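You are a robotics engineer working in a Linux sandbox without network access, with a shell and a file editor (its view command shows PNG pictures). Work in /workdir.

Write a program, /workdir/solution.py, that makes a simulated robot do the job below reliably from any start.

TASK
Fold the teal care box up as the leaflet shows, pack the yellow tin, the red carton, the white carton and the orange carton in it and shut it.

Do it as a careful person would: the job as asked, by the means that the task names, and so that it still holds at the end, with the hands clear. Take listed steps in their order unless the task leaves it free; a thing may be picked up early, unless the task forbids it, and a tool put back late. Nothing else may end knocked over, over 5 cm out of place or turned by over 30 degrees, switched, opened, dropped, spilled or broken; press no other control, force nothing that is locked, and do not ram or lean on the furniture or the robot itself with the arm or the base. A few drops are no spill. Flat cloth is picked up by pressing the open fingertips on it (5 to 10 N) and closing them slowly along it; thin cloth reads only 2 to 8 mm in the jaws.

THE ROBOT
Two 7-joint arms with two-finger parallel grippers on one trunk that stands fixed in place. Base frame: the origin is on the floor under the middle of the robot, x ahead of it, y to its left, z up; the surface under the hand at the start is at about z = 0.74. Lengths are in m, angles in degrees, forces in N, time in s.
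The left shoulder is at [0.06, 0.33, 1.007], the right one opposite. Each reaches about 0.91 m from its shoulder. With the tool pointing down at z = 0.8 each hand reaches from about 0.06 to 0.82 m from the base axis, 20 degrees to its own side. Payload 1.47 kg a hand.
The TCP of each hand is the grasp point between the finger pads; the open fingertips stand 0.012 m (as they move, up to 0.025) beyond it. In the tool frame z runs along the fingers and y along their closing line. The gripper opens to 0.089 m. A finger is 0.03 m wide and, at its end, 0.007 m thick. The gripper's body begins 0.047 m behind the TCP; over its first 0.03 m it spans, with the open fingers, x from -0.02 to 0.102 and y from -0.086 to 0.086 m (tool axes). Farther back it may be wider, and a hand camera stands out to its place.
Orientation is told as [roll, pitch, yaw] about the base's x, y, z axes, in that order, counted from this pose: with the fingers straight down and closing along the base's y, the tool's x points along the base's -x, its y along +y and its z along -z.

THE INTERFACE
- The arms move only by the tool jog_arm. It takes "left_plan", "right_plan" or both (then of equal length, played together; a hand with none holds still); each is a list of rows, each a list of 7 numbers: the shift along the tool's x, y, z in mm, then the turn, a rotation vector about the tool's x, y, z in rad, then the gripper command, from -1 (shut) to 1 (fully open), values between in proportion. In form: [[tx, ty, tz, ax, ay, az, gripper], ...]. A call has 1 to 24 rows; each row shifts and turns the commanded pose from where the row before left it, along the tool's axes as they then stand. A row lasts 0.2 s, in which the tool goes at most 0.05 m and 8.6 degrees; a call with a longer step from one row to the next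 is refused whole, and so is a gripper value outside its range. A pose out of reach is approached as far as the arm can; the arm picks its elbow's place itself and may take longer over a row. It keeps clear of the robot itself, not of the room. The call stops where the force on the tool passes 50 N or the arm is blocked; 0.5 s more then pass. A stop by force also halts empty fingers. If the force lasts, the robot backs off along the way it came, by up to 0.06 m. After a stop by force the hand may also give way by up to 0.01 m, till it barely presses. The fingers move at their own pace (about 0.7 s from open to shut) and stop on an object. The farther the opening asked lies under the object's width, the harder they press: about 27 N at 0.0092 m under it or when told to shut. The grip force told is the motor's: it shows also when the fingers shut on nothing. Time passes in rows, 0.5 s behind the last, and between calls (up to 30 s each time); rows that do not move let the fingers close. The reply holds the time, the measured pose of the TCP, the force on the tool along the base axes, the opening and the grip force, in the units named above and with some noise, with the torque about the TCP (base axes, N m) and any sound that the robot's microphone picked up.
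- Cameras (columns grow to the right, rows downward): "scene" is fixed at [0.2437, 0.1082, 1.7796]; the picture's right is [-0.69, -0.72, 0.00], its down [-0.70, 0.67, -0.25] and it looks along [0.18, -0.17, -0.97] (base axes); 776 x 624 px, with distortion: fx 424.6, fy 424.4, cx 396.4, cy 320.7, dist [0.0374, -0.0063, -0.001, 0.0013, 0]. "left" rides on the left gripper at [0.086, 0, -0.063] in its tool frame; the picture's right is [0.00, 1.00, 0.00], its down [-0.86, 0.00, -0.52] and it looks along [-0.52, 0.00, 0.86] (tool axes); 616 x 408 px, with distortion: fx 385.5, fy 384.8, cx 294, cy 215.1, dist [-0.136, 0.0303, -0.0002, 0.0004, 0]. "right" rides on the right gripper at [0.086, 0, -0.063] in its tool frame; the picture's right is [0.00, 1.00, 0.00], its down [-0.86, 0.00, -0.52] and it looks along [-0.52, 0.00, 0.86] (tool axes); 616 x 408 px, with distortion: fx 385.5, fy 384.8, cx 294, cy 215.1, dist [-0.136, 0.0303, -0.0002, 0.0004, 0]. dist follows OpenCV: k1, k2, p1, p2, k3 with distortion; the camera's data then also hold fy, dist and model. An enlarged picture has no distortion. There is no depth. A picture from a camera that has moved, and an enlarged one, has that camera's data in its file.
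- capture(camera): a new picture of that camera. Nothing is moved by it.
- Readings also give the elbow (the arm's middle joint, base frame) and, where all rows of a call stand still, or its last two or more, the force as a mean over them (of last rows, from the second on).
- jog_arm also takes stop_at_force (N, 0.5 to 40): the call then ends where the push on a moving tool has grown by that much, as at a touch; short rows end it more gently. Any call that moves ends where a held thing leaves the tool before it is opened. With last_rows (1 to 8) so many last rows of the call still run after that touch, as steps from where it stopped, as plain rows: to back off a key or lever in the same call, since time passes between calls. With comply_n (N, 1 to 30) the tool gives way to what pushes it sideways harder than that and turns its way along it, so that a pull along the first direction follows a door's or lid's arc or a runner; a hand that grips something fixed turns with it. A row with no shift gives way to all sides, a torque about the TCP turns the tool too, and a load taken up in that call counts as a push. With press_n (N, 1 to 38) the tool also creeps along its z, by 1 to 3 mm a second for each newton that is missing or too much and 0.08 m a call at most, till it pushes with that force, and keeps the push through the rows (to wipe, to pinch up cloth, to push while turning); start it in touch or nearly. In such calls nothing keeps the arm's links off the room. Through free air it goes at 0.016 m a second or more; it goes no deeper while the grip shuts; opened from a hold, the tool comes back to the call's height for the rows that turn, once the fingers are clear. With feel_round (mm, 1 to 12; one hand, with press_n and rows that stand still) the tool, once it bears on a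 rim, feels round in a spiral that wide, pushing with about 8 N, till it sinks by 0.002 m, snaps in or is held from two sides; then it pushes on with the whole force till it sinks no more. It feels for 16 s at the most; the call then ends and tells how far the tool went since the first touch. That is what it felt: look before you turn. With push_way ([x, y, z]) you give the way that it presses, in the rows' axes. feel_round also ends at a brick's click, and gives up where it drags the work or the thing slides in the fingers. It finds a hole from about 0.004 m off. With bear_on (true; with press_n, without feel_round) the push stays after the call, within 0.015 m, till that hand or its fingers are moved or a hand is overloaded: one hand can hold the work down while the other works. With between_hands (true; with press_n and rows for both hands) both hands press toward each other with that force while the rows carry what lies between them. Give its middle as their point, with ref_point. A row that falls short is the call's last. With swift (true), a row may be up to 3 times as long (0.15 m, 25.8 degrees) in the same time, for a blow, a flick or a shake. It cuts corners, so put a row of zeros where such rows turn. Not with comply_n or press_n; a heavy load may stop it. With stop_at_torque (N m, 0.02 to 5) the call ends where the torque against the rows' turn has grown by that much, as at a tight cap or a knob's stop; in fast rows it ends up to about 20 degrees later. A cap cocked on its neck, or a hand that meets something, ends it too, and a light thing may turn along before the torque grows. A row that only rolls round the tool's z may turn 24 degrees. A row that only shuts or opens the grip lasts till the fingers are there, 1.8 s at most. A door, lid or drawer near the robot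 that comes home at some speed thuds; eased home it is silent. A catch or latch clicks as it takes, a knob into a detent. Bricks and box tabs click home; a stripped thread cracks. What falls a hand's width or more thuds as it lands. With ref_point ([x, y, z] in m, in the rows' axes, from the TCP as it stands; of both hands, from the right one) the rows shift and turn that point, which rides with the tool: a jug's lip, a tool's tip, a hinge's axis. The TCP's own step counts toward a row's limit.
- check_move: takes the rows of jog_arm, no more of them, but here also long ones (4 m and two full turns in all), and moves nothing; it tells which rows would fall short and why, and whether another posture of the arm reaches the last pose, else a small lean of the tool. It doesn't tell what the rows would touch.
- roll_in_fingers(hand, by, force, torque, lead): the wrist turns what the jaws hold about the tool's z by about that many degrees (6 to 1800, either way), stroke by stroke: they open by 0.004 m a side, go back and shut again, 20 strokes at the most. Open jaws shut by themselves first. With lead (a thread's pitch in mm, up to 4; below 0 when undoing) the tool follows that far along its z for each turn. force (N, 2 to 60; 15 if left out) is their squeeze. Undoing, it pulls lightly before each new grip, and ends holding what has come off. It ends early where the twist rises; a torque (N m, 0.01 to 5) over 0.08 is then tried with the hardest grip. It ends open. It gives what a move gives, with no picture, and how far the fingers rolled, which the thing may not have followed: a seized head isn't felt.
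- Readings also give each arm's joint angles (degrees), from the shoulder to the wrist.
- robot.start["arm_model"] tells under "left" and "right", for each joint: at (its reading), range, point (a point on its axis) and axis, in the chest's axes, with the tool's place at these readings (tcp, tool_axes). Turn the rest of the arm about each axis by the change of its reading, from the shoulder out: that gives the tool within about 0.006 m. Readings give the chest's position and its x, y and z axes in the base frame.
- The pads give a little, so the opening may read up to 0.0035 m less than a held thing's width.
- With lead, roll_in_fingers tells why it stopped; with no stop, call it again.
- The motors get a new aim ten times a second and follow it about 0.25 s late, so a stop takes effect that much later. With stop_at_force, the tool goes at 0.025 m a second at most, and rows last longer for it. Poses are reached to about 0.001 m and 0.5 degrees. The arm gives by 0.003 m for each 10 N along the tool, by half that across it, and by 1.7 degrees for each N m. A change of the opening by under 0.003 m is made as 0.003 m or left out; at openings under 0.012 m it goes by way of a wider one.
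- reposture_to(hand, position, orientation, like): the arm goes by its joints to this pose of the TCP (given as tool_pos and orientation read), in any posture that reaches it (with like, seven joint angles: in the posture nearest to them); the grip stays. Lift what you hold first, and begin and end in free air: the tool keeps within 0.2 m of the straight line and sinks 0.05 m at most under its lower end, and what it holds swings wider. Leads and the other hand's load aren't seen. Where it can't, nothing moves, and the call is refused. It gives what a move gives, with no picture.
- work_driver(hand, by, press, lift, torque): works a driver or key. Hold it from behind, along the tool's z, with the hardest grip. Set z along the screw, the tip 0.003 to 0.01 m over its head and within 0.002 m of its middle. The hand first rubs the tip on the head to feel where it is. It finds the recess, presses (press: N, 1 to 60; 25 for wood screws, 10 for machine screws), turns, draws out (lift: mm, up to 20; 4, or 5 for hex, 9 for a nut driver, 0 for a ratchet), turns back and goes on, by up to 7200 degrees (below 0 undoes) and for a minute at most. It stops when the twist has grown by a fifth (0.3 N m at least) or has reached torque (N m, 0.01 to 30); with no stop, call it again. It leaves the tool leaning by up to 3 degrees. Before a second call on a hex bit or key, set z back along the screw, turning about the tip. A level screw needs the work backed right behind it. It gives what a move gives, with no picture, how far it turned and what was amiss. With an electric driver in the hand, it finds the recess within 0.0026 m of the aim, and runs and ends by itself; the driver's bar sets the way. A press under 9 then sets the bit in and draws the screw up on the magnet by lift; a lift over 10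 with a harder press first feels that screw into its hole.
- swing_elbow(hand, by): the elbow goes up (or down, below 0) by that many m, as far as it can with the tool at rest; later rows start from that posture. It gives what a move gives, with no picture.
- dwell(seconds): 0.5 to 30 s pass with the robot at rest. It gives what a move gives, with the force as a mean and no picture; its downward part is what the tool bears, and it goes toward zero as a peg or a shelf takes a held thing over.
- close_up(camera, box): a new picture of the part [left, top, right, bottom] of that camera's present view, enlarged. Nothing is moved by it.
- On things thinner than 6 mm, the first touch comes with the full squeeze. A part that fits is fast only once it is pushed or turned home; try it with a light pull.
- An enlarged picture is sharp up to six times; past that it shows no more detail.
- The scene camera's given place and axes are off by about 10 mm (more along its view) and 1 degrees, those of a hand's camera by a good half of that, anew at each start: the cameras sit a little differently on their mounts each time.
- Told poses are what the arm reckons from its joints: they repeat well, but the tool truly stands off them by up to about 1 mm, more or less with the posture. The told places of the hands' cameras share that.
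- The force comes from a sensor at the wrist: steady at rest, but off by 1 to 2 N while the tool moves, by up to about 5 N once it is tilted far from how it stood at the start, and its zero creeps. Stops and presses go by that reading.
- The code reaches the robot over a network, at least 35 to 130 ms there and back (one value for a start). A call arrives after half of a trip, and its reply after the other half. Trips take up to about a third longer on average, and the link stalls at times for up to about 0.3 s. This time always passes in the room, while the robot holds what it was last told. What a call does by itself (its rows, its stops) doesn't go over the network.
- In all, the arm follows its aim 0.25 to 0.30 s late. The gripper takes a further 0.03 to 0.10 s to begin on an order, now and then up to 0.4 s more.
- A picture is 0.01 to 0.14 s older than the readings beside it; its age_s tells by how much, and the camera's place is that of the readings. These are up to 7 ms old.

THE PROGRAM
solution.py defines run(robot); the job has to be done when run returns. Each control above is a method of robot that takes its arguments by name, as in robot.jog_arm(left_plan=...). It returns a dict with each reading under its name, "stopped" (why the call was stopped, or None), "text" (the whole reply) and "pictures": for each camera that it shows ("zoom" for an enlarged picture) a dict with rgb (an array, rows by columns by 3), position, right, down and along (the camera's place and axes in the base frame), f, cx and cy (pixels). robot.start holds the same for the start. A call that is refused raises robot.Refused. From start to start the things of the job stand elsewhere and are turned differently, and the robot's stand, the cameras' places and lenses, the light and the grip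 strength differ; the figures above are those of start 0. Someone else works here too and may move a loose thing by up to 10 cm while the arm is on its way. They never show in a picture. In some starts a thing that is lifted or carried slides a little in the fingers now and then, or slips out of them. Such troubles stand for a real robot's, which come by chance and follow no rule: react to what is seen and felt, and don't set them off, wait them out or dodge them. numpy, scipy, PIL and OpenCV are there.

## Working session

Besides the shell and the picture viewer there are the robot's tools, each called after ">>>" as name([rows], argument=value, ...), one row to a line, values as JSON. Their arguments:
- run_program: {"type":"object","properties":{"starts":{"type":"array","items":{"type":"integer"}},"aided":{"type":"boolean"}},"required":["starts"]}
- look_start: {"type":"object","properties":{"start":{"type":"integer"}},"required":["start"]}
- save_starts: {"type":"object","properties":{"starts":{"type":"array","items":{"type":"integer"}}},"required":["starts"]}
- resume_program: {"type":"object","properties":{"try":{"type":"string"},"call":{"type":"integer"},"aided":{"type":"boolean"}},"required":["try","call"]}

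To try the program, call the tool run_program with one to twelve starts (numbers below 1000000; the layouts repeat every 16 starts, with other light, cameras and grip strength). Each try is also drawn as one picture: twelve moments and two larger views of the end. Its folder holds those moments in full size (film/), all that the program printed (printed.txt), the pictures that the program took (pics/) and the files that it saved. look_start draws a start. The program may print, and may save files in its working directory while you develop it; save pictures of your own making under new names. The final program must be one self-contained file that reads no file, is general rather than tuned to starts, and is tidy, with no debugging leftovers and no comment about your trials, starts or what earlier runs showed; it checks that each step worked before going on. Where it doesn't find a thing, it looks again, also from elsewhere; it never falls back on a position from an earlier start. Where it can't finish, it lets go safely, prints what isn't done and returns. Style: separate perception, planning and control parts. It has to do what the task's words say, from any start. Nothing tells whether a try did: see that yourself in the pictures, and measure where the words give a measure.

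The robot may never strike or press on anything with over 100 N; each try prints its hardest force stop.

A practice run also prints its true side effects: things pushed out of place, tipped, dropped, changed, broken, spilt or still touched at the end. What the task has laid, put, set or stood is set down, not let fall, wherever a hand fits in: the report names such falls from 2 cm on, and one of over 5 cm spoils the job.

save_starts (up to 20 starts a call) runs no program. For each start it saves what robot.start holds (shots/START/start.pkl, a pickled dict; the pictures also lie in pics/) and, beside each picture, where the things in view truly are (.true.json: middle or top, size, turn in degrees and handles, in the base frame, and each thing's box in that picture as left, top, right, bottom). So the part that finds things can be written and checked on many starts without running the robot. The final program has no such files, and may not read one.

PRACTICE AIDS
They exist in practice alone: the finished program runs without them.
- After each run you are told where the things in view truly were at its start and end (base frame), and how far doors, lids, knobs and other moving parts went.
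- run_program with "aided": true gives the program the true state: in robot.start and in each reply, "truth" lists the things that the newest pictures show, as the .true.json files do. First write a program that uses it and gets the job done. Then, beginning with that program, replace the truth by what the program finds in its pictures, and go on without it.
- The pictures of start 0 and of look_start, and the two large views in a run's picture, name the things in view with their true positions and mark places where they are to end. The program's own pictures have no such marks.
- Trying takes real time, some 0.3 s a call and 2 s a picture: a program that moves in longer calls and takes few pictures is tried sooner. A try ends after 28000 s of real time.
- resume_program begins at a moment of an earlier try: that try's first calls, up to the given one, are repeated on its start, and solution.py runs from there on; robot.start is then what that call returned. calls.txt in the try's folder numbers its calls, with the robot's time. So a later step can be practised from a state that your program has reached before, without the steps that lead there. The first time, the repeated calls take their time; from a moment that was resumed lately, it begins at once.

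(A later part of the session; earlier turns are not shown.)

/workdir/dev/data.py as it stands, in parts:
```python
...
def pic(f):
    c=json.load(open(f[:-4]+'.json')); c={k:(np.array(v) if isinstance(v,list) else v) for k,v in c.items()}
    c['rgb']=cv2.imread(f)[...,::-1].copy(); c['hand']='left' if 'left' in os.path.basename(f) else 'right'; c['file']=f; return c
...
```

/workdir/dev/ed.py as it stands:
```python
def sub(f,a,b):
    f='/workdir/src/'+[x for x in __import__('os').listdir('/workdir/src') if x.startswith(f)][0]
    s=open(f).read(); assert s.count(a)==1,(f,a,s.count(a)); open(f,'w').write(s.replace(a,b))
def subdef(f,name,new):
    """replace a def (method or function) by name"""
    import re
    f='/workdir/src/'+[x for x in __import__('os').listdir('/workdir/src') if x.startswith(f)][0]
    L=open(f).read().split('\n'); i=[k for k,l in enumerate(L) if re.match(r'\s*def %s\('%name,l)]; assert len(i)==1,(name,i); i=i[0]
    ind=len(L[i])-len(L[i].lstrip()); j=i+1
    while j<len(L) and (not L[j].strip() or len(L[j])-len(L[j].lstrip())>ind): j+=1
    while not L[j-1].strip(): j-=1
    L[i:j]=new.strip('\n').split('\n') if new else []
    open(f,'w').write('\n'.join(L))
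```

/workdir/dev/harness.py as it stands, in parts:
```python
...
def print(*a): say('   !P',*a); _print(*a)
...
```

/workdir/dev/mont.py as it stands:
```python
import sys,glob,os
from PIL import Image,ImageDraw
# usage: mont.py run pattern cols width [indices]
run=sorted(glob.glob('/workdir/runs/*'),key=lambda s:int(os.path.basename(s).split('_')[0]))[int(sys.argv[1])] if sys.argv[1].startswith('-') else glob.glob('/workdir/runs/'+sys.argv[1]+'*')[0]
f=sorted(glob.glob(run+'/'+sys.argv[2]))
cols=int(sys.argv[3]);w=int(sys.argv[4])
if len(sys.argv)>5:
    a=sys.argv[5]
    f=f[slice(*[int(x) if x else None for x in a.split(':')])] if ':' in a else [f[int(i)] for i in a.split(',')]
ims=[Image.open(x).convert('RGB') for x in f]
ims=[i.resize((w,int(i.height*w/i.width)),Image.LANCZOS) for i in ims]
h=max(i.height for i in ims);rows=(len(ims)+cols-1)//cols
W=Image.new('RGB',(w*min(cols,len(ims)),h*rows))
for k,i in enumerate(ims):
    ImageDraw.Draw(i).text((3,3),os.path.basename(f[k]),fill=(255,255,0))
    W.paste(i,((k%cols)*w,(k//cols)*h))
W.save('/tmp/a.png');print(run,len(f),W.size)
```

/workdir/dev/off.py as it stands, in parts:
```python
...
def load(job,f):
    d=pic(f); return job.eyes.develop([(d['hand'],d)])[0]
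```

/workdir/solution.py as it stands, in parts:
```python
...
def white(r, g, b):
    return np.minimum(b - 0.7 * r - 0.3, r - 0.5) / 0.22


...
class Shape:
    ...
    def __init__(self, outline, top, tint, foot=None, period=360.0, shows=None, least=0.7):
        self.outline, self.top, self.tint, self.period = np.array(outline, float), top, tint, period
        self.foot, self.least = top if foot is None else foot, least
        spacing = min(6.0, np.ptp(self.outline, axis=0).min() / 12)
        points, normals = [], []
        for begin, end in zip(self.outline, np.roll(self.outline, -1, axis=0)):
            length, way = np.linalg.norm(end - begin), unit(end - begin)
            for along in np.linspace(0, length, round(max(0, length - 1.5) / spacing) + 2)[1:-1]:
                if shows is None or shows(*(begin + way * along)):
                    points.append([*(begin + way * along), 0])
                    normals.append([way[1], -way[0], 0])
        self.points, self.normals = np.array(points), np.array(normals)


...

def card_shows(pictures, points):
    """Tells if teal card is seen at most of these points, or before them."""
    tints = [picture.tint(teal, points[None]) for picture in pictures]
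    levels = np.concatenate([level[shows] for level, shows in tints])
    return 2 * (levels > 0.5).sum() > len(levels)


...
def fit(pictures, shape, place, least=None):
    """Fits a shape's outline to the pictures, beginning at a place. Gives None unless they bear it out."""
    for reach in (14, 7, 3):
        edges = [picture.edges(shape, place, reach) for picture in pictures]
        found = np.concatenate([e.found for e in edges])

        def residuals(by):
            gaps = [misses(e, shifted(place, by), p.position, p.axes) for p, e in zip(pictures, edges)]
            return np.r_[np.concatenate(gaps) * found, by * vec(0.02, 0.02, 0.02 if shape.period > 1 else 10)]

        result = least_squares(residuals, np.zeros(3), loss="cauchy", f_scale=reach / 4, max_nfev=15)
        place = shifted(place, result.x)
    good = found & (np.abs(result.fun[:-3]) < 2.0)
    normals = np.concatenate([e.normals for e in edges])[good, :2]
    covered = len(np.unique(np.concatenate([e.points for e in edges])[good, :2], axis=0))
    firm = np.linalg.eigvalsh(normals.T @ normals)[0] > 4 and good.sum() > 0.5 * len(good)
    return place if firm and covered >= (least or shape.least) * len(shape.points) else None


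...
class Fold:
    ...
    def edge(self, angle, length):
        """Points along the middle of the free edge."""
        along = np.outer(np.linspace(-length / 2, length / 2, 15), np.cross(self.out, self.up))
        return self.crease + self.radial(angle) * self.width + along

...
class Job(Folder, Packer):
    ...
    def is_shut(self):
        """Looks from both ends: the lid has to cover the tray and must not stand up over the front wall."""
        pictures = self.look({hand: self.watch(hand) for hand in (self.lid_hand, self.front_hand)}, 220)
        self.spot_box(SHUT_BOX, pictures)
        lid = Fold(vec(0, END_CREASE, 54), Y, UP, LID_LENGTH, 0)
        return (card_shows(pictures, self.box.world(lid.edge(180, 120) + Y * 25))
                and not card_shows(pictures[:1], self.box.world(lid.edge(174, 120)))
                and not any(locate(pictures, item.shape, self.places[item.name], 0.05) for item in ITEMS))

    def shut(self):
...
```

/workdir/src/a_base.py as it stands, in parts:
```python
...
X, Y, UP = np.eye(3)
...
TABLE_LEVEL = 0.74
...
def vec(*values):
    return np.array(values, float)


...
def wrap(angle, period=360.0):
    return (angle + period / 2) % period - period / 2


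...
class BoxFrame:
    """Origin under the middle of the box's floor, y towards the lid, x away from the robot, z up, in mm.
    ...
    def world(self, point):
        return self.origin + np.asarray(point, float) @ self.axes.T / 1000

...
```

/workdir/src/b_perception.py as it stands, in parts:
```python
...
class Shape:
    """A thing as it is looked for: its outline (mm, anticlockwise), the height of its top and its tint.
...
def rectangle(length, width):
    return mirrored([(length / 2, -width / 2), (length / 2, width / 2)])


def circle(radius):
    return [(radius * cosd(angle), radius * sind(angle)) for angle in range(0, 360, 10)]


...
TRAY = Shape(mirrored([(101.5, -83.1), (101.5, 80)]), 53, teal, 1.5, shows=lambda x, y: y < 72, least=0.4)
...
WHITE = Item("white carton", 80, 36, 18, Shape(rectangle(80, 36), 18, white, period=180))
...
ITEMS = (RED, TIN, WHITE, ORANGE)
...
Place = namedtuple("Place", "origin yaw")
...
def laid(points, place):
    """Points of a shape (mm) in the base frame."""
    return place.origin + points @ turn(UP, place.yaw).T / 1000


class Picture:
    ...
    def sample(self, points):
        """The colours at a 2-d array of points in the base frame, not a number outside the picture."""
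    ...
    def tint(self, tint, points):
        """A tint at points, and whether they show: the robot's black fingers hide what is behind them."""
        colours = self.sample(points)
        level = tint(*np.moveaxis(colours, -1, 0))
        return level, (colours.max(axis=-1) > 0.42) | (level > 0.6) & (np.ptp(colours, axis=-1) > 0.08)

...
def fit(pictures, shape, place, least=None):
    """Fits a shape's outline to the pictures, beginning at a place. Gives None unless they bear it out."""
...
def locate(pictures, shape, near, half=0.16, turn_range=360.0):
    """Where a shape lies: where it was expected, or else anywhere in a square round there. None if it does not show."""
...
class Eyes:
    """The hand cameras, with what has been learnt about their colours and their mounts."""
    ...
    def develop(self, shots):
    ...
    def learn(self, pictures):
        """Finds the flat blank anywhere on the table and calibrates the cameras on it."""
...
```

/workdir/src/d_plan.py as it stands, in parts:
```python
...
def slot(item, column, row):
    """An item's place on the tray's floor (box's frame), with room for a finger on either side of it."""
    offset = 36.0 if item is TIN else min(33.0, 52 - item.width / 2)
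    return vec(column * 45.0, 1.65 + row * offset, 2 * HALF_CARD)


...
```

View /tmp/a.png

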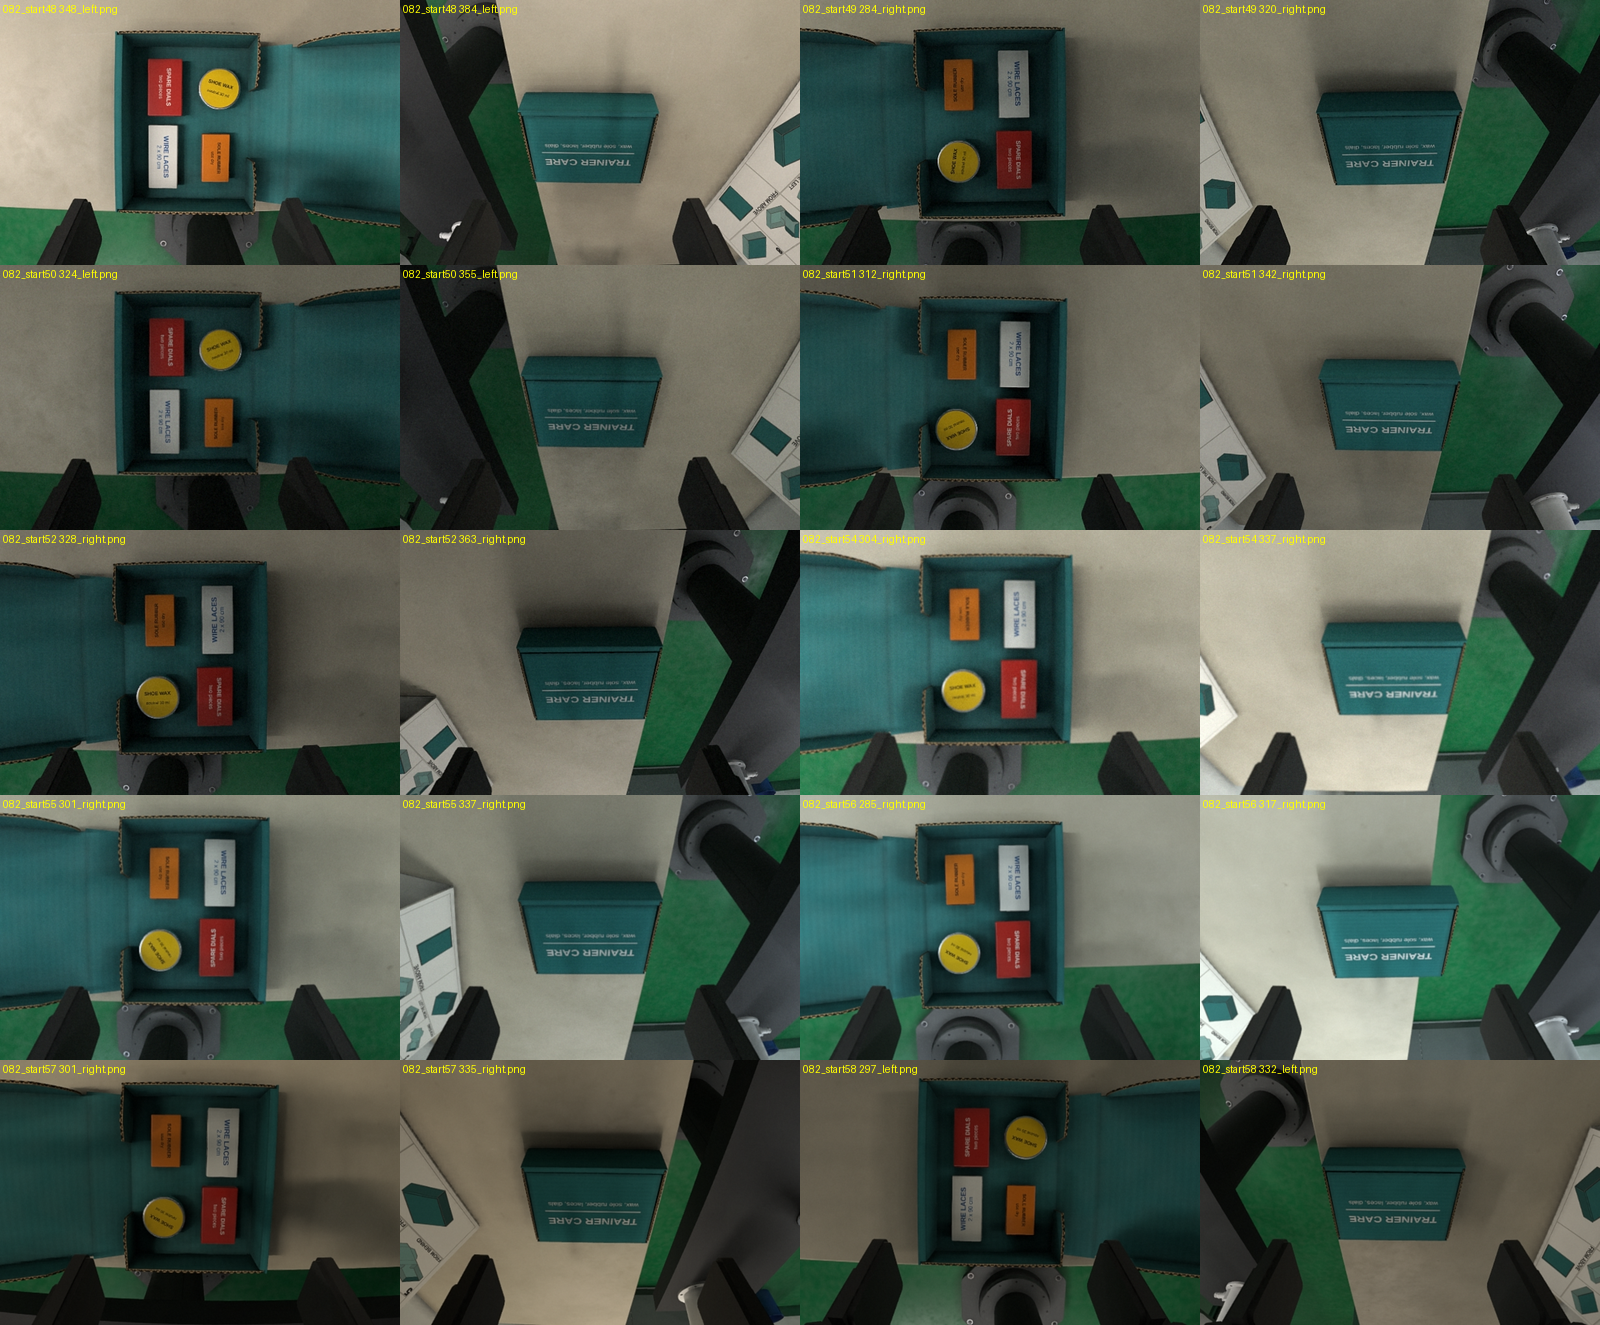

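```bash
cd /workdir; python3 - <<'E'
import glob,os
for d in sorted(glob.glob('runs/077_*')+glob.glob('runs/082_*')):
    L=[l.split() for l in open(d+'/calls.txt')]
    s=''.join({'jog_arm':'.','capture':'C','reposture_to':''}.get(l[3],'?') for l in L)
    import re
    g=[len(x) for x in s.split('C')]
    print(d[5:],s.count('C'),' '.join(map(str,g[8:])))
E
python3 - <<'E'
import glob
L=[l.split() for l in open('/workdir/runs/082_start49/calls.txt')]; t=[0]+[float(l[1]) for l in L]
print(' '.join(f"{l[0]}{l[3][0]}{t[i+1]-t[i]:.1f}" for i,l in enumerate(L) if 14<i<125))
E
dev/lg 078 'hold<|drag|fold_ear<|press_over|stand_up' | cut -c1-60 | awk '{printf "%s %s %s; ",$1,$2,$3}' | cut -c1-2500
```

```text
077_start53 48 2 8 2 0 13 0 7 0 3 17 7 3 9 3 31 0 9 16 7 7 2 6 0 5 1 5 0 5 2 5 0 5 1 5 0 5 1 4 21 0 0
077_start59 53 2 8 2 8 2 0 11 0 7 0 3 17 7 3 9 3 37 0 9 16 7 7 2 7 1 1 6 0 5 2 5 0 5 2 5 0 5 1 5 0 5 1 4 22 0 0
077_start60 50 2 8 1 8 2 0 18 0 7 0 3 17 7 3 9 3 36 0 9 16 7 7 2 7 0 5 1 5 0 5 2 5 0 5 2 5 0 5 1 4 23 0 0
077_start61 62 2 8 1 5 1 8 2 0 15 0 3 16 7 3 10 3 29 0 9 17 7 7 2 7 0 5 1 1 1 1 1 1 1 5 0 6 1 1 1 1 2 1 2 5 0 5 1 5 0 5 1 4 21 0 0
077_start62 48 2 8 2 0 12 0 7 0 3 17 7 3 9 3 31 0 9 16 7 7 2 6 0 5 1 5 0 5 2 6 0 5 1 5 0 5 1 4 22 0 0
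077_start63 68 3 8 1 8 2 5 1 8 2 8 1 0 12 0 8 0 3 17 7 3 9 3 31 0 9 16 7 7 2 6 0 4 1 5 0 5 1 1 5 0 5 1 2 1 1 1 1 1 2 6 0 5 1 6 0 5 1 5 21 0 0
082_start48 60 2 8 1 8 2 8 1 0 15 0 7 0 8 0 3 16 7 3 9 3 37 0 9 17 7 8 2 6 0 5 1 1 1 2 5 0 5 1 1 1 2 5 0 5 1 5 0 5 1 4 23 0 0
082_start49 46 2 8 2 0 9 0 3 19 7 3 9 3 38 0 9 17 7 7 2 6 0 5 1 6 0 5 2 5 0 5 1 5 0 5 1 4 23 0 0
082_start50 57 2 3 1 1 8 2 0 14 0 8 0 7 0 3 17 7 3 10 3 32 0 9 16 7 8 2 6 0 5 1 1 5 0 5 1 2 1 2 5 0 5 1 5 0 5 1 4 20 0 0
082_start51 53 2 8 1 8 2 8 2 0 11 0 3 16 7 3 9 3 31 0 9 16 7 7 1 7 1 1 6 0 5 1 5 0 5 2 6 0 5 1 5 0 5 1 4 20 0 0
082_start52 52 2 8 2 8 1 8 2 0 18 0 7 0 3 17 7 3 9 3 32 0 9 16 7 7 2 6 0 5 2 5 0 5 2 5 0 6 2 5 0 5 1 4 22 0 0
082_start54 52 2 3 1 8 2 0 14 0 7 0 6 0 3 16 7 4 9 3 30 0 9 16 7 7 2 6 0 5 1 5 0 5 2 6 0 5 1 5 0 5 1 4 21 0 0
082_start55 50 2 5 1 8 1 0 14 0 6 0 3 16 7 3 10 3 33 0 9 16 7 7 2 6 0 5 1 5 0 5 2 6 0 5 1 6 0 5 1 5 22 0 0
082_start56 48 2 8 2 0 13 0 7 0 3 16 7 3 9 3 31 0 9 16 7 7 1 7 0 5 1 5 0 5 2 6 0 5 1 5 0 5 1 4 21 0 0
082_start57 50 2 8 1 0 9 0 7 0 3 17 7 4 9 3 31 0 9 16 7 8 2 5 1 6 0 5 1 5 0 5 3 5 0 6 2 5 0 5 1 4 22 0 0
082_start58 50 2 5 1 8 2 0 15 0 7 0 3 17 7 3 9 3 30 0 9 16 7 7 2 6 0 5 1 5 0 5 2 5 0 5 1 5 0 5 1 4 22 0 0
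16j7.5 17j3.1 18c0.1 19j1.9 20j2.3 21j1.4 22j2.0 23j1.5 24j1.1 25j1.0 26j2.3 27c0.1 28j2.0 29j0.7 30r1.7 31c0.0 32c0.1 33j2.0 34j1.2 35j1.3 36j1.2 37j1.2 38j1.2 39j0.8 40j1.7 41j2.2 42c0.1 43c0.0 44j3.6 45j1.8 46j1.1 47c0.1 48j3.5 49j1.0 50j1.1 51j2.4 52j3.0 53j1.1 54j3.8 55j1.2 56j1.7 57j2.7 58j3.0 59j1.9 60j4.0 61j1.3 62j1.0 63j0.7 64j1.2 65j1.8 66j3.7 67c0.1 68j5.4 69j1.5 70j1.6 71j5.9 72j0.9 73j2.1 74j4.0 75c0.0 76j3.4 77j1.3 78j5.6 79c0.0 80j5.4 81j1.7 82j1.2 83j2.7 84j5.9 85j0.9 86j1.2 87j3.3 88j4.1 89c0.1 90j3.7 91j1.6 92j4.5 93c0.2 94j1.8 95j0.9 96j1.2 97j2.3 98j1.2 99j3.3 100j1.4 101j1.6 102j1.6 103j2.5 104j1.3 105j1.2 106j1.5 107j0.9 108j0.8 109j0.8 110j0.7 111j1.7 112j1.1 113j0.8 114j1.0 115j0.9 116j1.0 117j1.5 118j1.4 119j1.5 120j0.9 121j1.2 122j1.0 123j0.9 124j1.6 125j1.5
44 68s drag<straighten; 45 70s drag<straighten; 46 71s drag<straighten; 47 72s drag<straighten; 48 74s drag<straighten; 49 75s drag<straighten; 50 76s drag<straighten; 51 78s drag<straighten; 52 79s drag<straighten; 53 80s drag<straighten; 54 82s drag<straighten; 55 83s drag<straighten; 56 84s drag<straighten; 57 85s drag<straighten; 58 88s drag<straighten; 62 93s drag<straighten; 63 94s drag<straighten; 64 95s drag<straighten; 65 97s drag<straighten; 66 97s drag<straighten; 67 99s drag<straighten; 71 106s hold<straighten; 72 108s hold<straighten; 78 117s prise<stand_up; 79 120s stand_up<fold_upright; 80 122s stand_up<fold_upright; 81 124s untwist<press_over; 83 129s press_over<fold_upright; 84 130s press_over<fold_upright; 85 132s press_over<fold_upright; 86 135s stand_up<fold_upright; 87 138s stand_up<fold_upright; 88 139s stand_up<fold_upright; 89 143s press_over<fold_upright; 90 144s press_over<fold_upright; 91 146s press_over<fold_upright; 94 156s fold_ear<fold_ear_pair; 95 158s fold_ear<fold_ear_pair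; 96 159s fold_ear<fold_ear_pair; 97 165s fold_ear<fold_ear_pair; 98 166s fold_ear<fold_ear_pair; 99 168s fold_ear<fold_ear_pair; 102 176s hold<fold_ears; 103 177s hold<fold_ears; 106 188s fold_ear<fold_ear_pair; 107 189s fold_ear<fold_ear_pair; 108 190s fold_ear<fold_ear_pair; 109 194s fold_ear<fold_ear_pair; 110 200s fold_ear<fold_ear_pair; 111 201s fold_ear<fold_ear_pair; 112 202s fold_ear<fold_ear_pair; 113 205s fold_ear<fold_ear_pair; 116 213s hold<fold_ears; 117 215s hold<fold_ears; 158 281s hold<raise_back; 159 283s hold<raise_back; 164 296s hold<raise_back; 165 298s hold<raise_back; 171 311s prise<stand_up; 172 314s stand_up<fold_upright; 173 316s stand_up<fold_upright; 174 320s press_over<fold_upright; 175 321s press_over<fold_upright; 176 322s press_over<fold_upright; 177 325s stand_up<fold_upright; 178 328s stand_up<fold_upright; 179 329s stand_up<fold_upright; 180 333s press_over<fold_upright; 181 334s press_over<fold_upright; 182 336s press_over<fold_upright; 188 347s prise<stand_up; 189 350s stand_up<fold_lid_edges; 190 352s stand_up<fold_lid_edges; 193 356s hold<lower_tray; 194 357s hold<lower_tray; 
```

```bash
cd /workdir; python3 dev/mont.py 077_start61 'pics/*.png' 5 380 -33:-13
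```

```text
/workdir/runs/077_start61 20 (1900, 1004)
```

View /tmp/a.png

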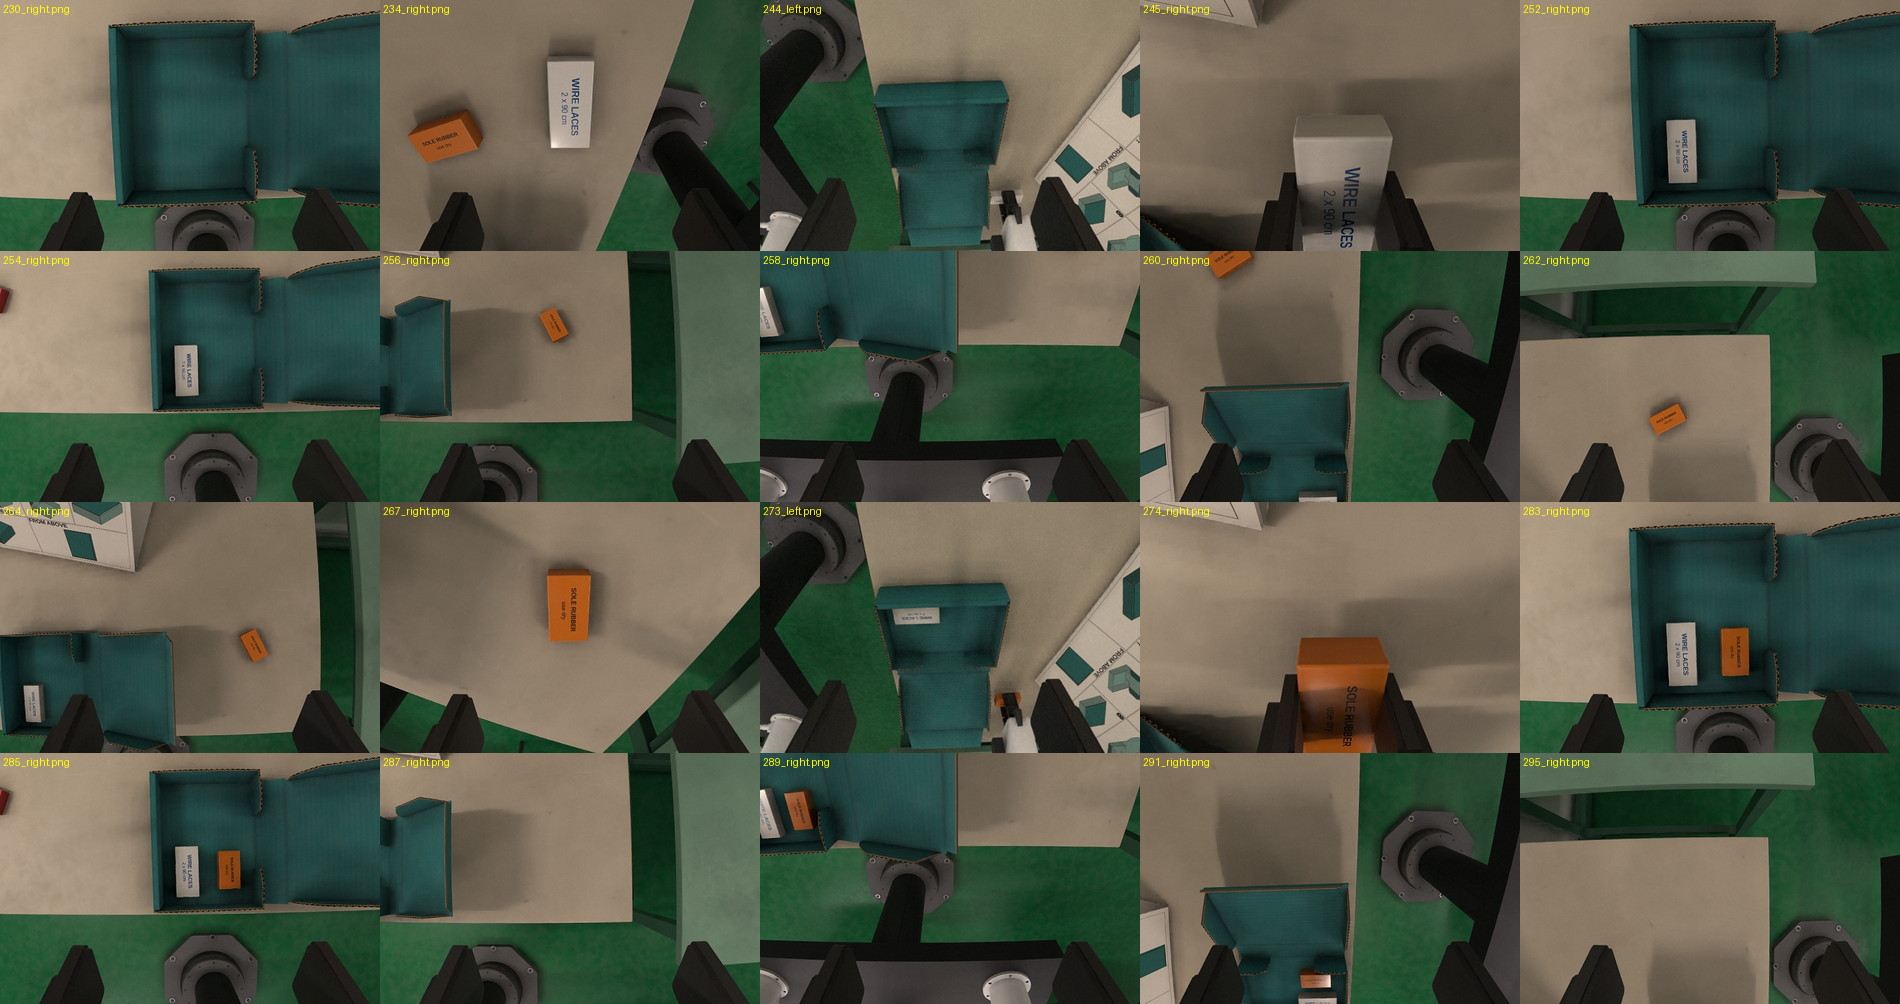

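```bash
cd /workdir; cat dev/off.py; cat dev/data.py | head -40; cat runs/077_start61/pics/252_right.json | head -c 700
```

```text
import pickle,sys,glob,numpy as np,json
sys.path.insert(0,'/workdir/dev')
from data import pic
exec(''.join(open(f).read() for f in sorted(glob.glob('/workdir/src/*.py'))))
_s=open('/workdir/dev/harness.py').read(); exec(_s[_s.index('def _live'):_s.index('def run(')])
np.set_printoptions(precision=2,suppress=True,linewidth=170)
def ck(run,name):
    n,j=pickle.load(open(glob.glob(f'/workdir/runs/{run}*/ck_{name}.pkl')[0],'rb')); return _live(j)
def files(run): return sorted(glob.glob(f'/workdir/runs/{run}*/pics/*_[lr]*.png'))
def load(job,f):
    d=pic(f); return job.eyes.develop([(d['hand'],d)])[0]
import glob,json,pickle,numpy as np,cv2,os
def pic(f):
    c=json.load(open(f[:-4]+'.json')); c={k:(np.array(v) if isinstance(v,list) else v) for k,v in c.items()}
    c['rgb']=cv2.imread(f)[...,::-1].copy(); c['hand']='left' if 'left' in os.path.basename(f) else 'right'; c['file']=f; return c
def pics(run,skip0=True):
    d=glob.glob(f'/workdir/runs/{run}*')[0]
    return [pic(f) for f in sorted(glob.glob(d+'/pics/*.png')) if ('left' in f or 'right' in f) and not(skip0 and '000_' in f)]
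def things(start):
    T={}
    for f in glob.glob(f'/workdir/shots/{start%16}/pics/*.true.json'):
        for t in json.load(open(f))['things']: T[t['name']]=t
    return T
POSES=np.load('/workdir/dev/true_poses.npy')
{"position": [0.565, 0.0944, 1.0595], "right": [0.003, -1.0, -0.0023], "down": [-0.997, -0.0031, 0.0777], "along": [-0.0777, 0.0021, -0.997], "f": 385.5, "cx": 294.0, "cy": 215.1, "fy": 384.8, "dist": [-0.136, 0.0303, -0.0002, 0.0004, 0], "model": "radial", "age_s": 0.052}
```

```bash
cd /workdir; cat > dev/t5prep.py <<'E'
# builds /tmp/tray.pkl: per run the eyes' calibration and the overhead pictures of the tray with the items' places
exec(open('/workdir/dev/off.py').read())
from multiprocessing import Pool
def one(d):
    F=[f for f in sorted(glob.glob(d+'/pics/*_[lr]*.png')) if '000_' not in f]
    e=Eyes(None); P=e.develop([(p['hand'],p) for p in map(pic,F[:8])]); b=e.learn(P)
    if b is None: return None
    side=BoxFrame(*b).side; out=[]
    for f in F[-45:]:
        p=pic(f)
        if abs(p['position'][2]-1.06)<0.004 and p['along'][2]<-0.99 and abs(p['position'][1])<0.12 and p['down'][0]<-0.9:
            q=e.develop([(p['hand'],p)]); t=locate(q,TRAY,Place(vec(*p['position'][:2],TABLE_LEVEL),0. if side>0 else 180.),turn_range=90)
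            if t: out.append((f,tuple(t)))
    return d,e.casts,e.errors,out,F[:8]
D=sorted(d for r in sys.argv[1:] for d in glob.glob(f'/workdir/runs/{r}_*'))
R=[r for r in Pool(8).map(one,D) if r]; pickle.dump(R,open('/workdir/dev/tray.pkl','wb')); print(len(D),len(R),[len(r[3]) for r in R])
E
cat > dev/t5.py <<'E'
exec(open('/workdir/dev/off.py').read())
for d,casts,errors,out,_ in pickle.load(open('/workdir/dev/tray.pkl','rb')):
    e=Eyes(None); e.casts,e.errors=casts,errors; s=d[-11:]
    if not out: continue
    # slots from the last picture
    for f,t in out[1:]:
        p=pic(f); q=e.develop([(p['hand'],p)]); box=BoxFrame(*t); s+=' |'
        for it in ITEMS:
            best=None
            for c in (-1,1):
                for r in (-1,1):
                    pl=Place(box.world(slot(it,c,r)),wrap(box.yaw,180)); pts=laid(it.shape.points*0.75+UP*it.height,pl)[None]
                    col=np.nanmedian(q[0].sample(pts)[0],axis=0); hue=col/col.sum()
                    ref={'red':(1.05,.3,.3),'yel':(1.3,1.1,.25),'whi':(1.1,1.2,1.35),'ora':(1.15,.68,.25)}[it.name[:3]]
                    if np.abs(hue-np.array(ref)/sum(ref)).max()<0.085: best=pl,col
            if best:
                ok=fit(q,it.shape,best[0]._replace(origin=best[0].origin+vec(.002,-.002,0))); lv=it.shape.tint(*best[1])
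                s+=f' {it.name[0]}{lv:.1f}'+('' if ok else '*MISS'+str(best[1]))
    print(s)
E
python3 dev/t5prep.py 070 072 077 082; python3 dev/t5.py
```

```text
26 26 [5, 6, 8, 4, 5, 5, 0, 5, 5, 0, 5, 6, 5, 5, 5, 6, 5, 5, 5, 6, 5, 5, 5, 5, 0, 5]
070_start32 | w0.5 | w0.5*MISS[0.94 0.98 1.07] o1.4 | r2.1 w0.8 o1.8 | r2.1 y1.8 w0.9 o1.7
070_start33 | r2.4 | r2.4 | r2.3 y2.0 | r2.2 y1.9 w0.9 | r2.3 y2.0 w1.0 o1.8
070_start40 | | | | r2.4 | r2.3 y2.0 | r1.9 y1.3 w1.1 | r1.8 y1.3 w1.1 o1.7
070_start42 | w0.4*MISS[0.87 0.91 0.99] | w0.4*MISS[0.89 0.93 1.02] | w0.4*MISS[0.88 0.93 1.01] o1.3
072_start34 | w0.3*MISS[0.84 0.88 0.96] | w0.4*MISS[0.85 0.89 0.97] o1.1 | r1.9 w0.8 o1.6 | r1.9 y1.6 w-0.8*MISS[0.41 0.52 0.41] o1.6
072_start36 | r2.5 | r2.5 y2.0 | r2.1 y1.9 w0.9 | r2.1 y1.8 w0.9 o1.9
072_start38 | r2.4 | r2.4 y2.0 | r2.1 y1.6 w0.9 | r2.2 y1.7 w0.9 o1.7
072_start39 | r2.5 | r2.5 y2.1 o0.0*MISS[1.27 1.07 0.29] | r2.2 y1.6 w0.7 | r2.1 y1.7 w0.8 o1.7
077_start53 | r2.5 | r2.6 y2.3 | r2.1 y1.7 w1.0 | r2.1 y1.8 w1.0 o1.7
077_start59 | | r2.4 | r2.4 y2.0 o-0.2*MISS[1.25 1.09 0.32] | r2.1 y1.8 w0.9 | r2.1 y1.8 w0.9 o1.8
077_start60 | r2.4 | r2.5 y2.0 | r2.2 y1.9 w1.0 | r2.1 y1.9 w1.0 o1.8
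077_start61 | w0.5*MISS[0.92 0.97 1.05] | w0.5*MISS[0.92 0.97 1.06] o1.3 | r2.0 w0.9 o1.8 | r2.0 y1.7 w0.9 o1.8
077_start62 | r2.2 | r2.2 y1.9 | r2.0 y1.8 w1.0 | r2.0 y1.8 w1.0 o1.8
077_start63 | | w0.5 | w0.5*MISS[0.91 0.95 1.05] o1.2 | r2.0 w0.8 o1.6 | r1.9 y1.6 w-1.0*MISS[0.49 0.57 0.43] o1.6
082_start48 | w0.4*MISS[0.85 0.88 0.98] | w0.4*MISS[0.85 0.9  0.98] o1.2 | r1.9 w0.6 o1.5 | r1.9 y1.5 w-0.9*MISS[0.44 0.52 0.41] o1.5
082_start49 | r2.6 | r2.6 y2.2 | r2.1 y1.8 w0.9 | r2.1 y1.7 w0.8 o1.7
082_start50 | w0.5*MISS[0.89 0.93 1.02] | w0.5*MISS[0.89 0.94 1.03] o1.3 | r2.1 w1.0 o1.7 | r2.1 y1.8 w1.0 o1.7
082_start51 | | r1.8 | r1.8 y1.4 o-0.1*MISS[0.94 0.81 0.21] | r1.9 y1.6 w0.8 | r1.8 y1.7 w0.8 o1.7
082_start52 | r2.6 | r2.6 y2.1 | r2.3 y2.1 w1.1 | r2.3 y2.1 w1.0 o1.9
082_start54 | r2.3 | r2.3 y1.9 | r2.1 y1.8 w0.9 o-0.1*MISS[1.09 0.95 0.27] | r2.2 y1.7 w0.8 o1.6
082_start55 | r2.5 | r2.5 y2.0 o-0.1*MISS[1.29 1.1  0.32] | r2.1 y1.9 w0.9 | r2.1 y1.9 w0.9 o1.8
082_start56 | r2.4 | r2.4 y1.9 | r2.2 y1.8 w0.7 | r2.2 y1.8 w0.7 o1.6
082_start58 | w0.8 | w0.7 o1.8 | r2.1 w0.9 o1.8 | r2.1 y2.0 w0.9 o1.8
```

```bash
cd /workdir; nproc; cat > dev/t6.py <<'E'
exec(open('/workdir/dev/off.py').read())
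from multiprocessing import Pool
cv2.setNumThreads(1)
T={'old':lambda r,g,b: np.minimum(b-.7*r-.3,r-.5)/.22,
   'mid':lambda r,g,b: np.minimum((b-.85*r-.15)/.14,(r-.5)/.22),
   'new':lambda r,g,b: np.minimum((b-.92*r-.08)/.12,(r-.5)/.2),
   'hue':lambda r,g,b: np.minimum((b-r)/.12,(r-.5)/.2)}
def one(a):
    d,casts,errors,out,F8=a
    e=Eyes(None); e.casts,e.errors=casts,errors; res=[]
    S={k:Shape(rectangle(80,36),18,t,period=180) for k,t in T.items()}
    P=e.develop([(p['hand'],p) for p in map(pic,F8)])
    res.append((d+'/survey',{k:locate(P,s,Place(vec(.58,0,.74),0.),.7) for k,s in S.items()}))
    for f in sorted(glob.glob(d+'/pics/*_[lr]*.png')):
        if '000_' in f: continue
        p=pic(f); q=e.develop([(p['hand'],p)])
        c=p['position']+p['along']*(.74-p['position'][2])/p['along'][2]
        if p['position'][2]<.9: continue
        res.append((f,{k:(lambda r:r and tuple(r))(locate(q,s,Place(c,0.),.36)) for k,s in S.items()}))
    res[0]=(res[0][0],{k:v and tuple(v) for k,v in res[0][1].items()})
    return res
R=Pool(8).map(one,pickle.load(open('/workdir/dev/tray.pkl','rb')),1); pickle.dump(R,open('/tmp/w.pkl','wb'))
E
cat > dev/t6b.py <<'E'
import pickle,collections,numpy as np
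R=pickle.load(open('/tmp/w.pkl','rb')); C=collections.Counter(); odd=[]; dev=collections.defaultdict(list)
for res in R:
    allp=[v[0][:2] for f,r in res for v in r.values() if v]
    for f,r in res:
        C[('survey ' if f.endswith('survey') else '')+' '.join(k for k,v in r.items() if v)]+=1
        for k,v in r.items():
            if v and sum(np.linalg.norm(v[0][:2]-p)<.012 for p in allp)<=sum(x is not None for x in r.values()): odd.append((f[14:],k,v[0].round(3)))
            if v and r['old']: dev[k].append(np.linalg.norm(v[0]-r['old'][0])*1000)
for k,n in C.most_common(): print(n,k)
print({k:np.percentile(v,[50,95,100]).round(1) for k,v in dev.items()})
for o in odd[:25]: print(*o)
E
time python3 dev/t6.py; python3 dev/t6b.py
```

```text
2
810 
357 old mid new hue
46 mid new hue
26 survey old mid new hue
3 old mid new
2 new hue
2 old mid hue
2 hue
1 mid
1 new
1 mid new
1 old
{'old': array([0., 0., 0.]), 'mid': array([ 0. ,  1.1, 28.1]), 'new': array([ 0.1,  0.9, 28.1]), 'hue': array([ 0.1,  1.6, 28.1])}
070_start33/pics/275_left.png old [ 0.533 -0.127  0.74 ]
070_start40/pics/369_left.png new [ 0.622 -0.088  0.74 ]
070_start40/pics/369_left.png hue [ 0.622 -0.088  0.74 ]
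070_start40/pics/370_right.png mid [ 0.54  -0.036  0.74 ]
072_start38/pics/320_right.png new [ 0.432 -0.044  0.74 ]
072_start41/pics/245_right.png mid [0.109 0.315 0.74 ]
072_start41/pics/245_right.png new [0.109 0.315 0.74 ]
077_start60/pics/350_right.png new [ 0.488 -0.048  0.74 ]
077_start60/pics/350_right.png hue [ 0.488 -0.048  0.74 ]
082_start58/pics/331_right.png old [0.533 0.114 0.74 ]
real	4m31.494s
user	8m47.881s
sys	0m2.942s
```

```bash
cd /workdir; cat > /tmp/v.py <<'E'
exec(open('/workdir/dev/off.py').read())
R=pickle.load(open('/tmp/w.pkl','rb')); want={'070_start33/pics/275':'old','070_start40/pics/369':'new','072_start38/pics/320':'new','072_start41/pics/245':'new','077_start60/pics/350':'new','082_start58/pics/331':'old'}
ims=[]
for res in R:
    for f,r in res:
        for k,v in want.items():
            if k in f:
                p=pic(f); im=p['rgb'][...,::-1].copy(); pts=laid(WHITE.shape.points+UP*18,Place(*r[v]))-p['position']
                for q in pts: cv2.circle(im,(int(p['cx']+p['f']*(q@p['right'])/(q@p['along'])),int(p['cy']+p['f']*(q@p['down'])/(q@p['along']))),1,(0,0,255),-1)
                ims.append(cv2.resize(im,(462,306)))
cv2.imwrite('/tmp/a.png',np.vstack([np.hstack(ims[:3]),np.hstack(ims[3:6])]))
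E
python3 /tmp/v.py
```

```text
(no output)
```

View /tmp/a.png

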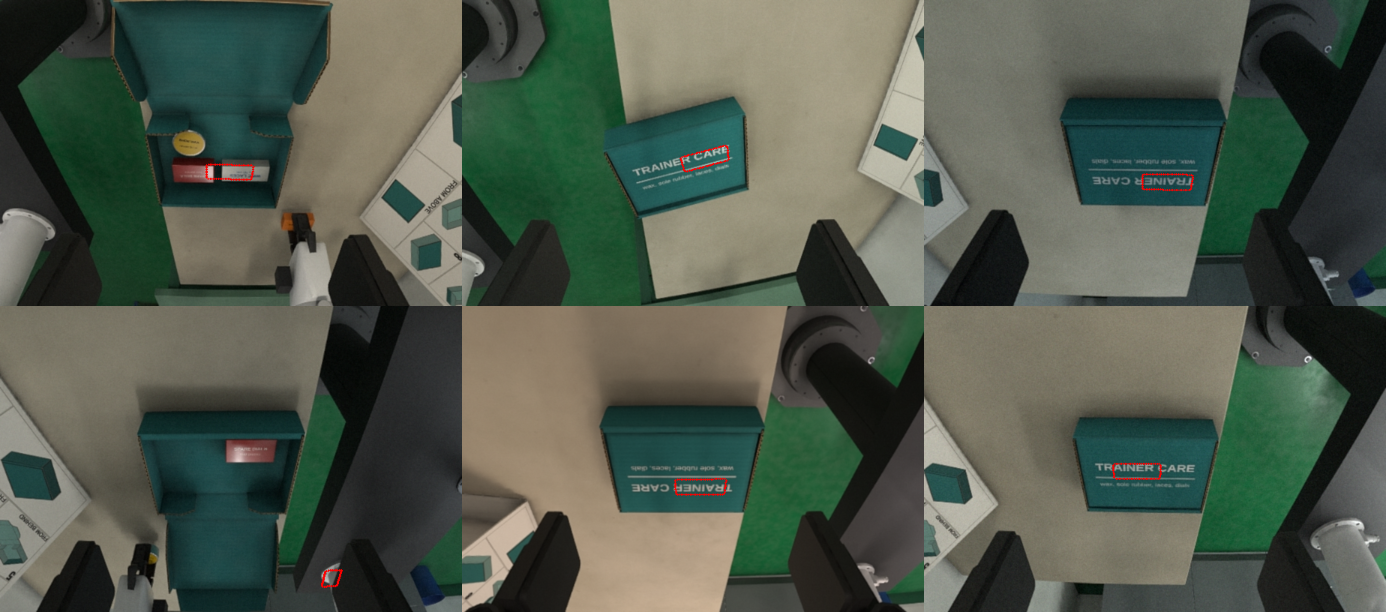

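```bash
cd /workdir; cp solution.py bak/solution_082.py; cat > /tmp/t.py <<'E'
exec(open('/workdir/dev/ed.py').read())
sub('b_','return np.minimum(b - 0.7 * r - 0.3, r - 0.5) / 0.22','return np.minimum((b - 0.9 * r - 0.1) / 0.13, (r - 0.5) / 0.2)')
subdef('b_','card_shows','''
def tint_shows(pictures, tint, points):
    """Tells if a tint is seen at most of these points, or before them."""
    tints = [picture.tint(tint, points[None]) for picture in pictures]
    levels = np.concatenate([level[shows] for level, shows in tints])
    return 2 * (levels > 0.5).sum() > len(levels)


def card_shows(pictures, points):
    return tint_shows(pictures, teal, points)
''')
sub('b_','''        self.foot, self.least = top if foot is None else foot, least
''','''        self.foot, self.least, self.whole = top if foot is None else foot, least, shows is None
''')
sub('b_','''    return place if firm and covered >= (least or shape.least) * len(shape.points) else None
''','''    filled = not shape.whole or tint_shows(pictures, shape.tint, laid(shape.points * 0.7 + UP * shape.top, place))
    return place if firm and filled and covered >= (least or shape.least) * len(shape.points) else None
''')
sub('h_','''        return (card_shows(pictures, self.box.world(lid.edge(180, 120) + Y * 25))
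                and not card_shows(pictures[:1], self.box.world(lid.edge(174, 120)))
                and not any(locate(pictures, item.shape, self.places[item.name], 0.05) for item in ITEMS))
''','''        in_sight = [item for item in ITEMS if locate(pictures, item.shape, self.places[item.name], 0.05)]
        return (card_shows(pictures, self.box.world(lid.edge(180, 120) + Y * 25)) and len(in_sight) < 2
                and not card_shows(pictures[:1], self.box.world(lid.edge(174, 120))))
''')
E
python3 /tmp/t.py; cat > dev/t7.py <<'E'
# which detections does the 'filled' test remove, for every item and picture
exec(open('/workdir/dev/off.py').read())
from multiprocessing import Pool
import collections,copy
cv2.setNumThreads(1)
def one(a):
    d,casts,errors,out,F8=a
    e=Eyes(None); e.casts,e.errors=casts,errors; res=[]
    P=e.develop([(p['hand'],p) for p in map(pic,F8)])
    sets=[(d+'/survey',P,vec(.58,0,.74),.7)]
    F=[f for f in sorted(glob.glob(d+'/pics/*_[lr]*.png')) if '000_' not in f]
    for f in F[8:14]+F[-26:]:
        p=pic(f)
        if p['position'][2]>.9: sets.append((f,e.develop([(p['hand'],p)]),p['position']+p['along']*(.74-p['position'][2])/p['along'][2],.16))
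    for f,q,c,h in sets:
        for it in ITEMS:
            s=copy.copy(it.shape); s.whole=False; pl=locate(q,s,Place(c,0.),h)
            if pl:
                t=[x.tint(s.tint,laid(s.points*.7+UP*s.top,pl)[None]) for x in q]; lv=np.concatenate([l[w] for l,w in t])
                res.append((f,it.name,(lv>.5).mean(),np.median(lv)))
            elif 'survey' in f: res.append((f,it.name,-1,-1))
    return res
R=sum(Pool(2).map(one,pickle.load(open('/workdir/dev/tray.pkl','rb')),1),[])
for it in ITEMS:
    v=np.array([r[2:] for r in R if r[1]==it.name]); print(it.name,len(v),'share',np.percentile(v[:,0],[0,2,5,50]),'level',np.percentile(v[:,1],[0,2,5,50]))
for r in R:
    if r[2]<.68: print(r[0][14:],r[1],round(r[2],2),round(r[3],2))
E
time python3 dev/t7.py; python3 dev/t5.py | grep -o "w[0-9.]*\(\*MISS\)\?" | sort | uniq -c | tr '\n' ' '
```

```text
red carton 280 share [0.66 0.78 0.92 1.  ] level [0.89 1.12 1.35 2.23]
yellow tin 255 share [0.75 0.94 0.97 1.  ] level [0.6  0.81 0.89 1.68]
white carton 241 share [0.26 0.85 1.   1.  ] level [-0.59  0.69  0.85  1.5 ]
orange carton 187 share [0.8 1.  1.  1. ] level [1.11 1.2  1.29 1.83]
070_start40/pics/369_left.png white carton 0.29 0.25
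070_start40/pics/370_right.png white carton 0.26 -0.59
072_start38/pics/320_right.png white carton 0.28 -0.52
077_start59/pics/297_left.png red carton 0.66 0.89
077_start60/pics/350_right.png white carton 0.34 -0.18
082_start58/pics/332_left.png white carton 0.32 -0.32
      3 w       3 w0.8       5 w0.9       8 w1.0       9 w1.2       9 w1.3      13 w1.4      10 w1.5       1 w1.6 
real	1m27.657s
user	2m48.815s
sys	0m2.285s
```

```bash
cd /workdir; cat > solution.py <<'E'
def run(robot):
    print("\n".join(l[:300] for l in robot.start["text"].split("\n")[:30] if not l.startswith(("chest", "truth"))))
E
```

```text
(no output)
```

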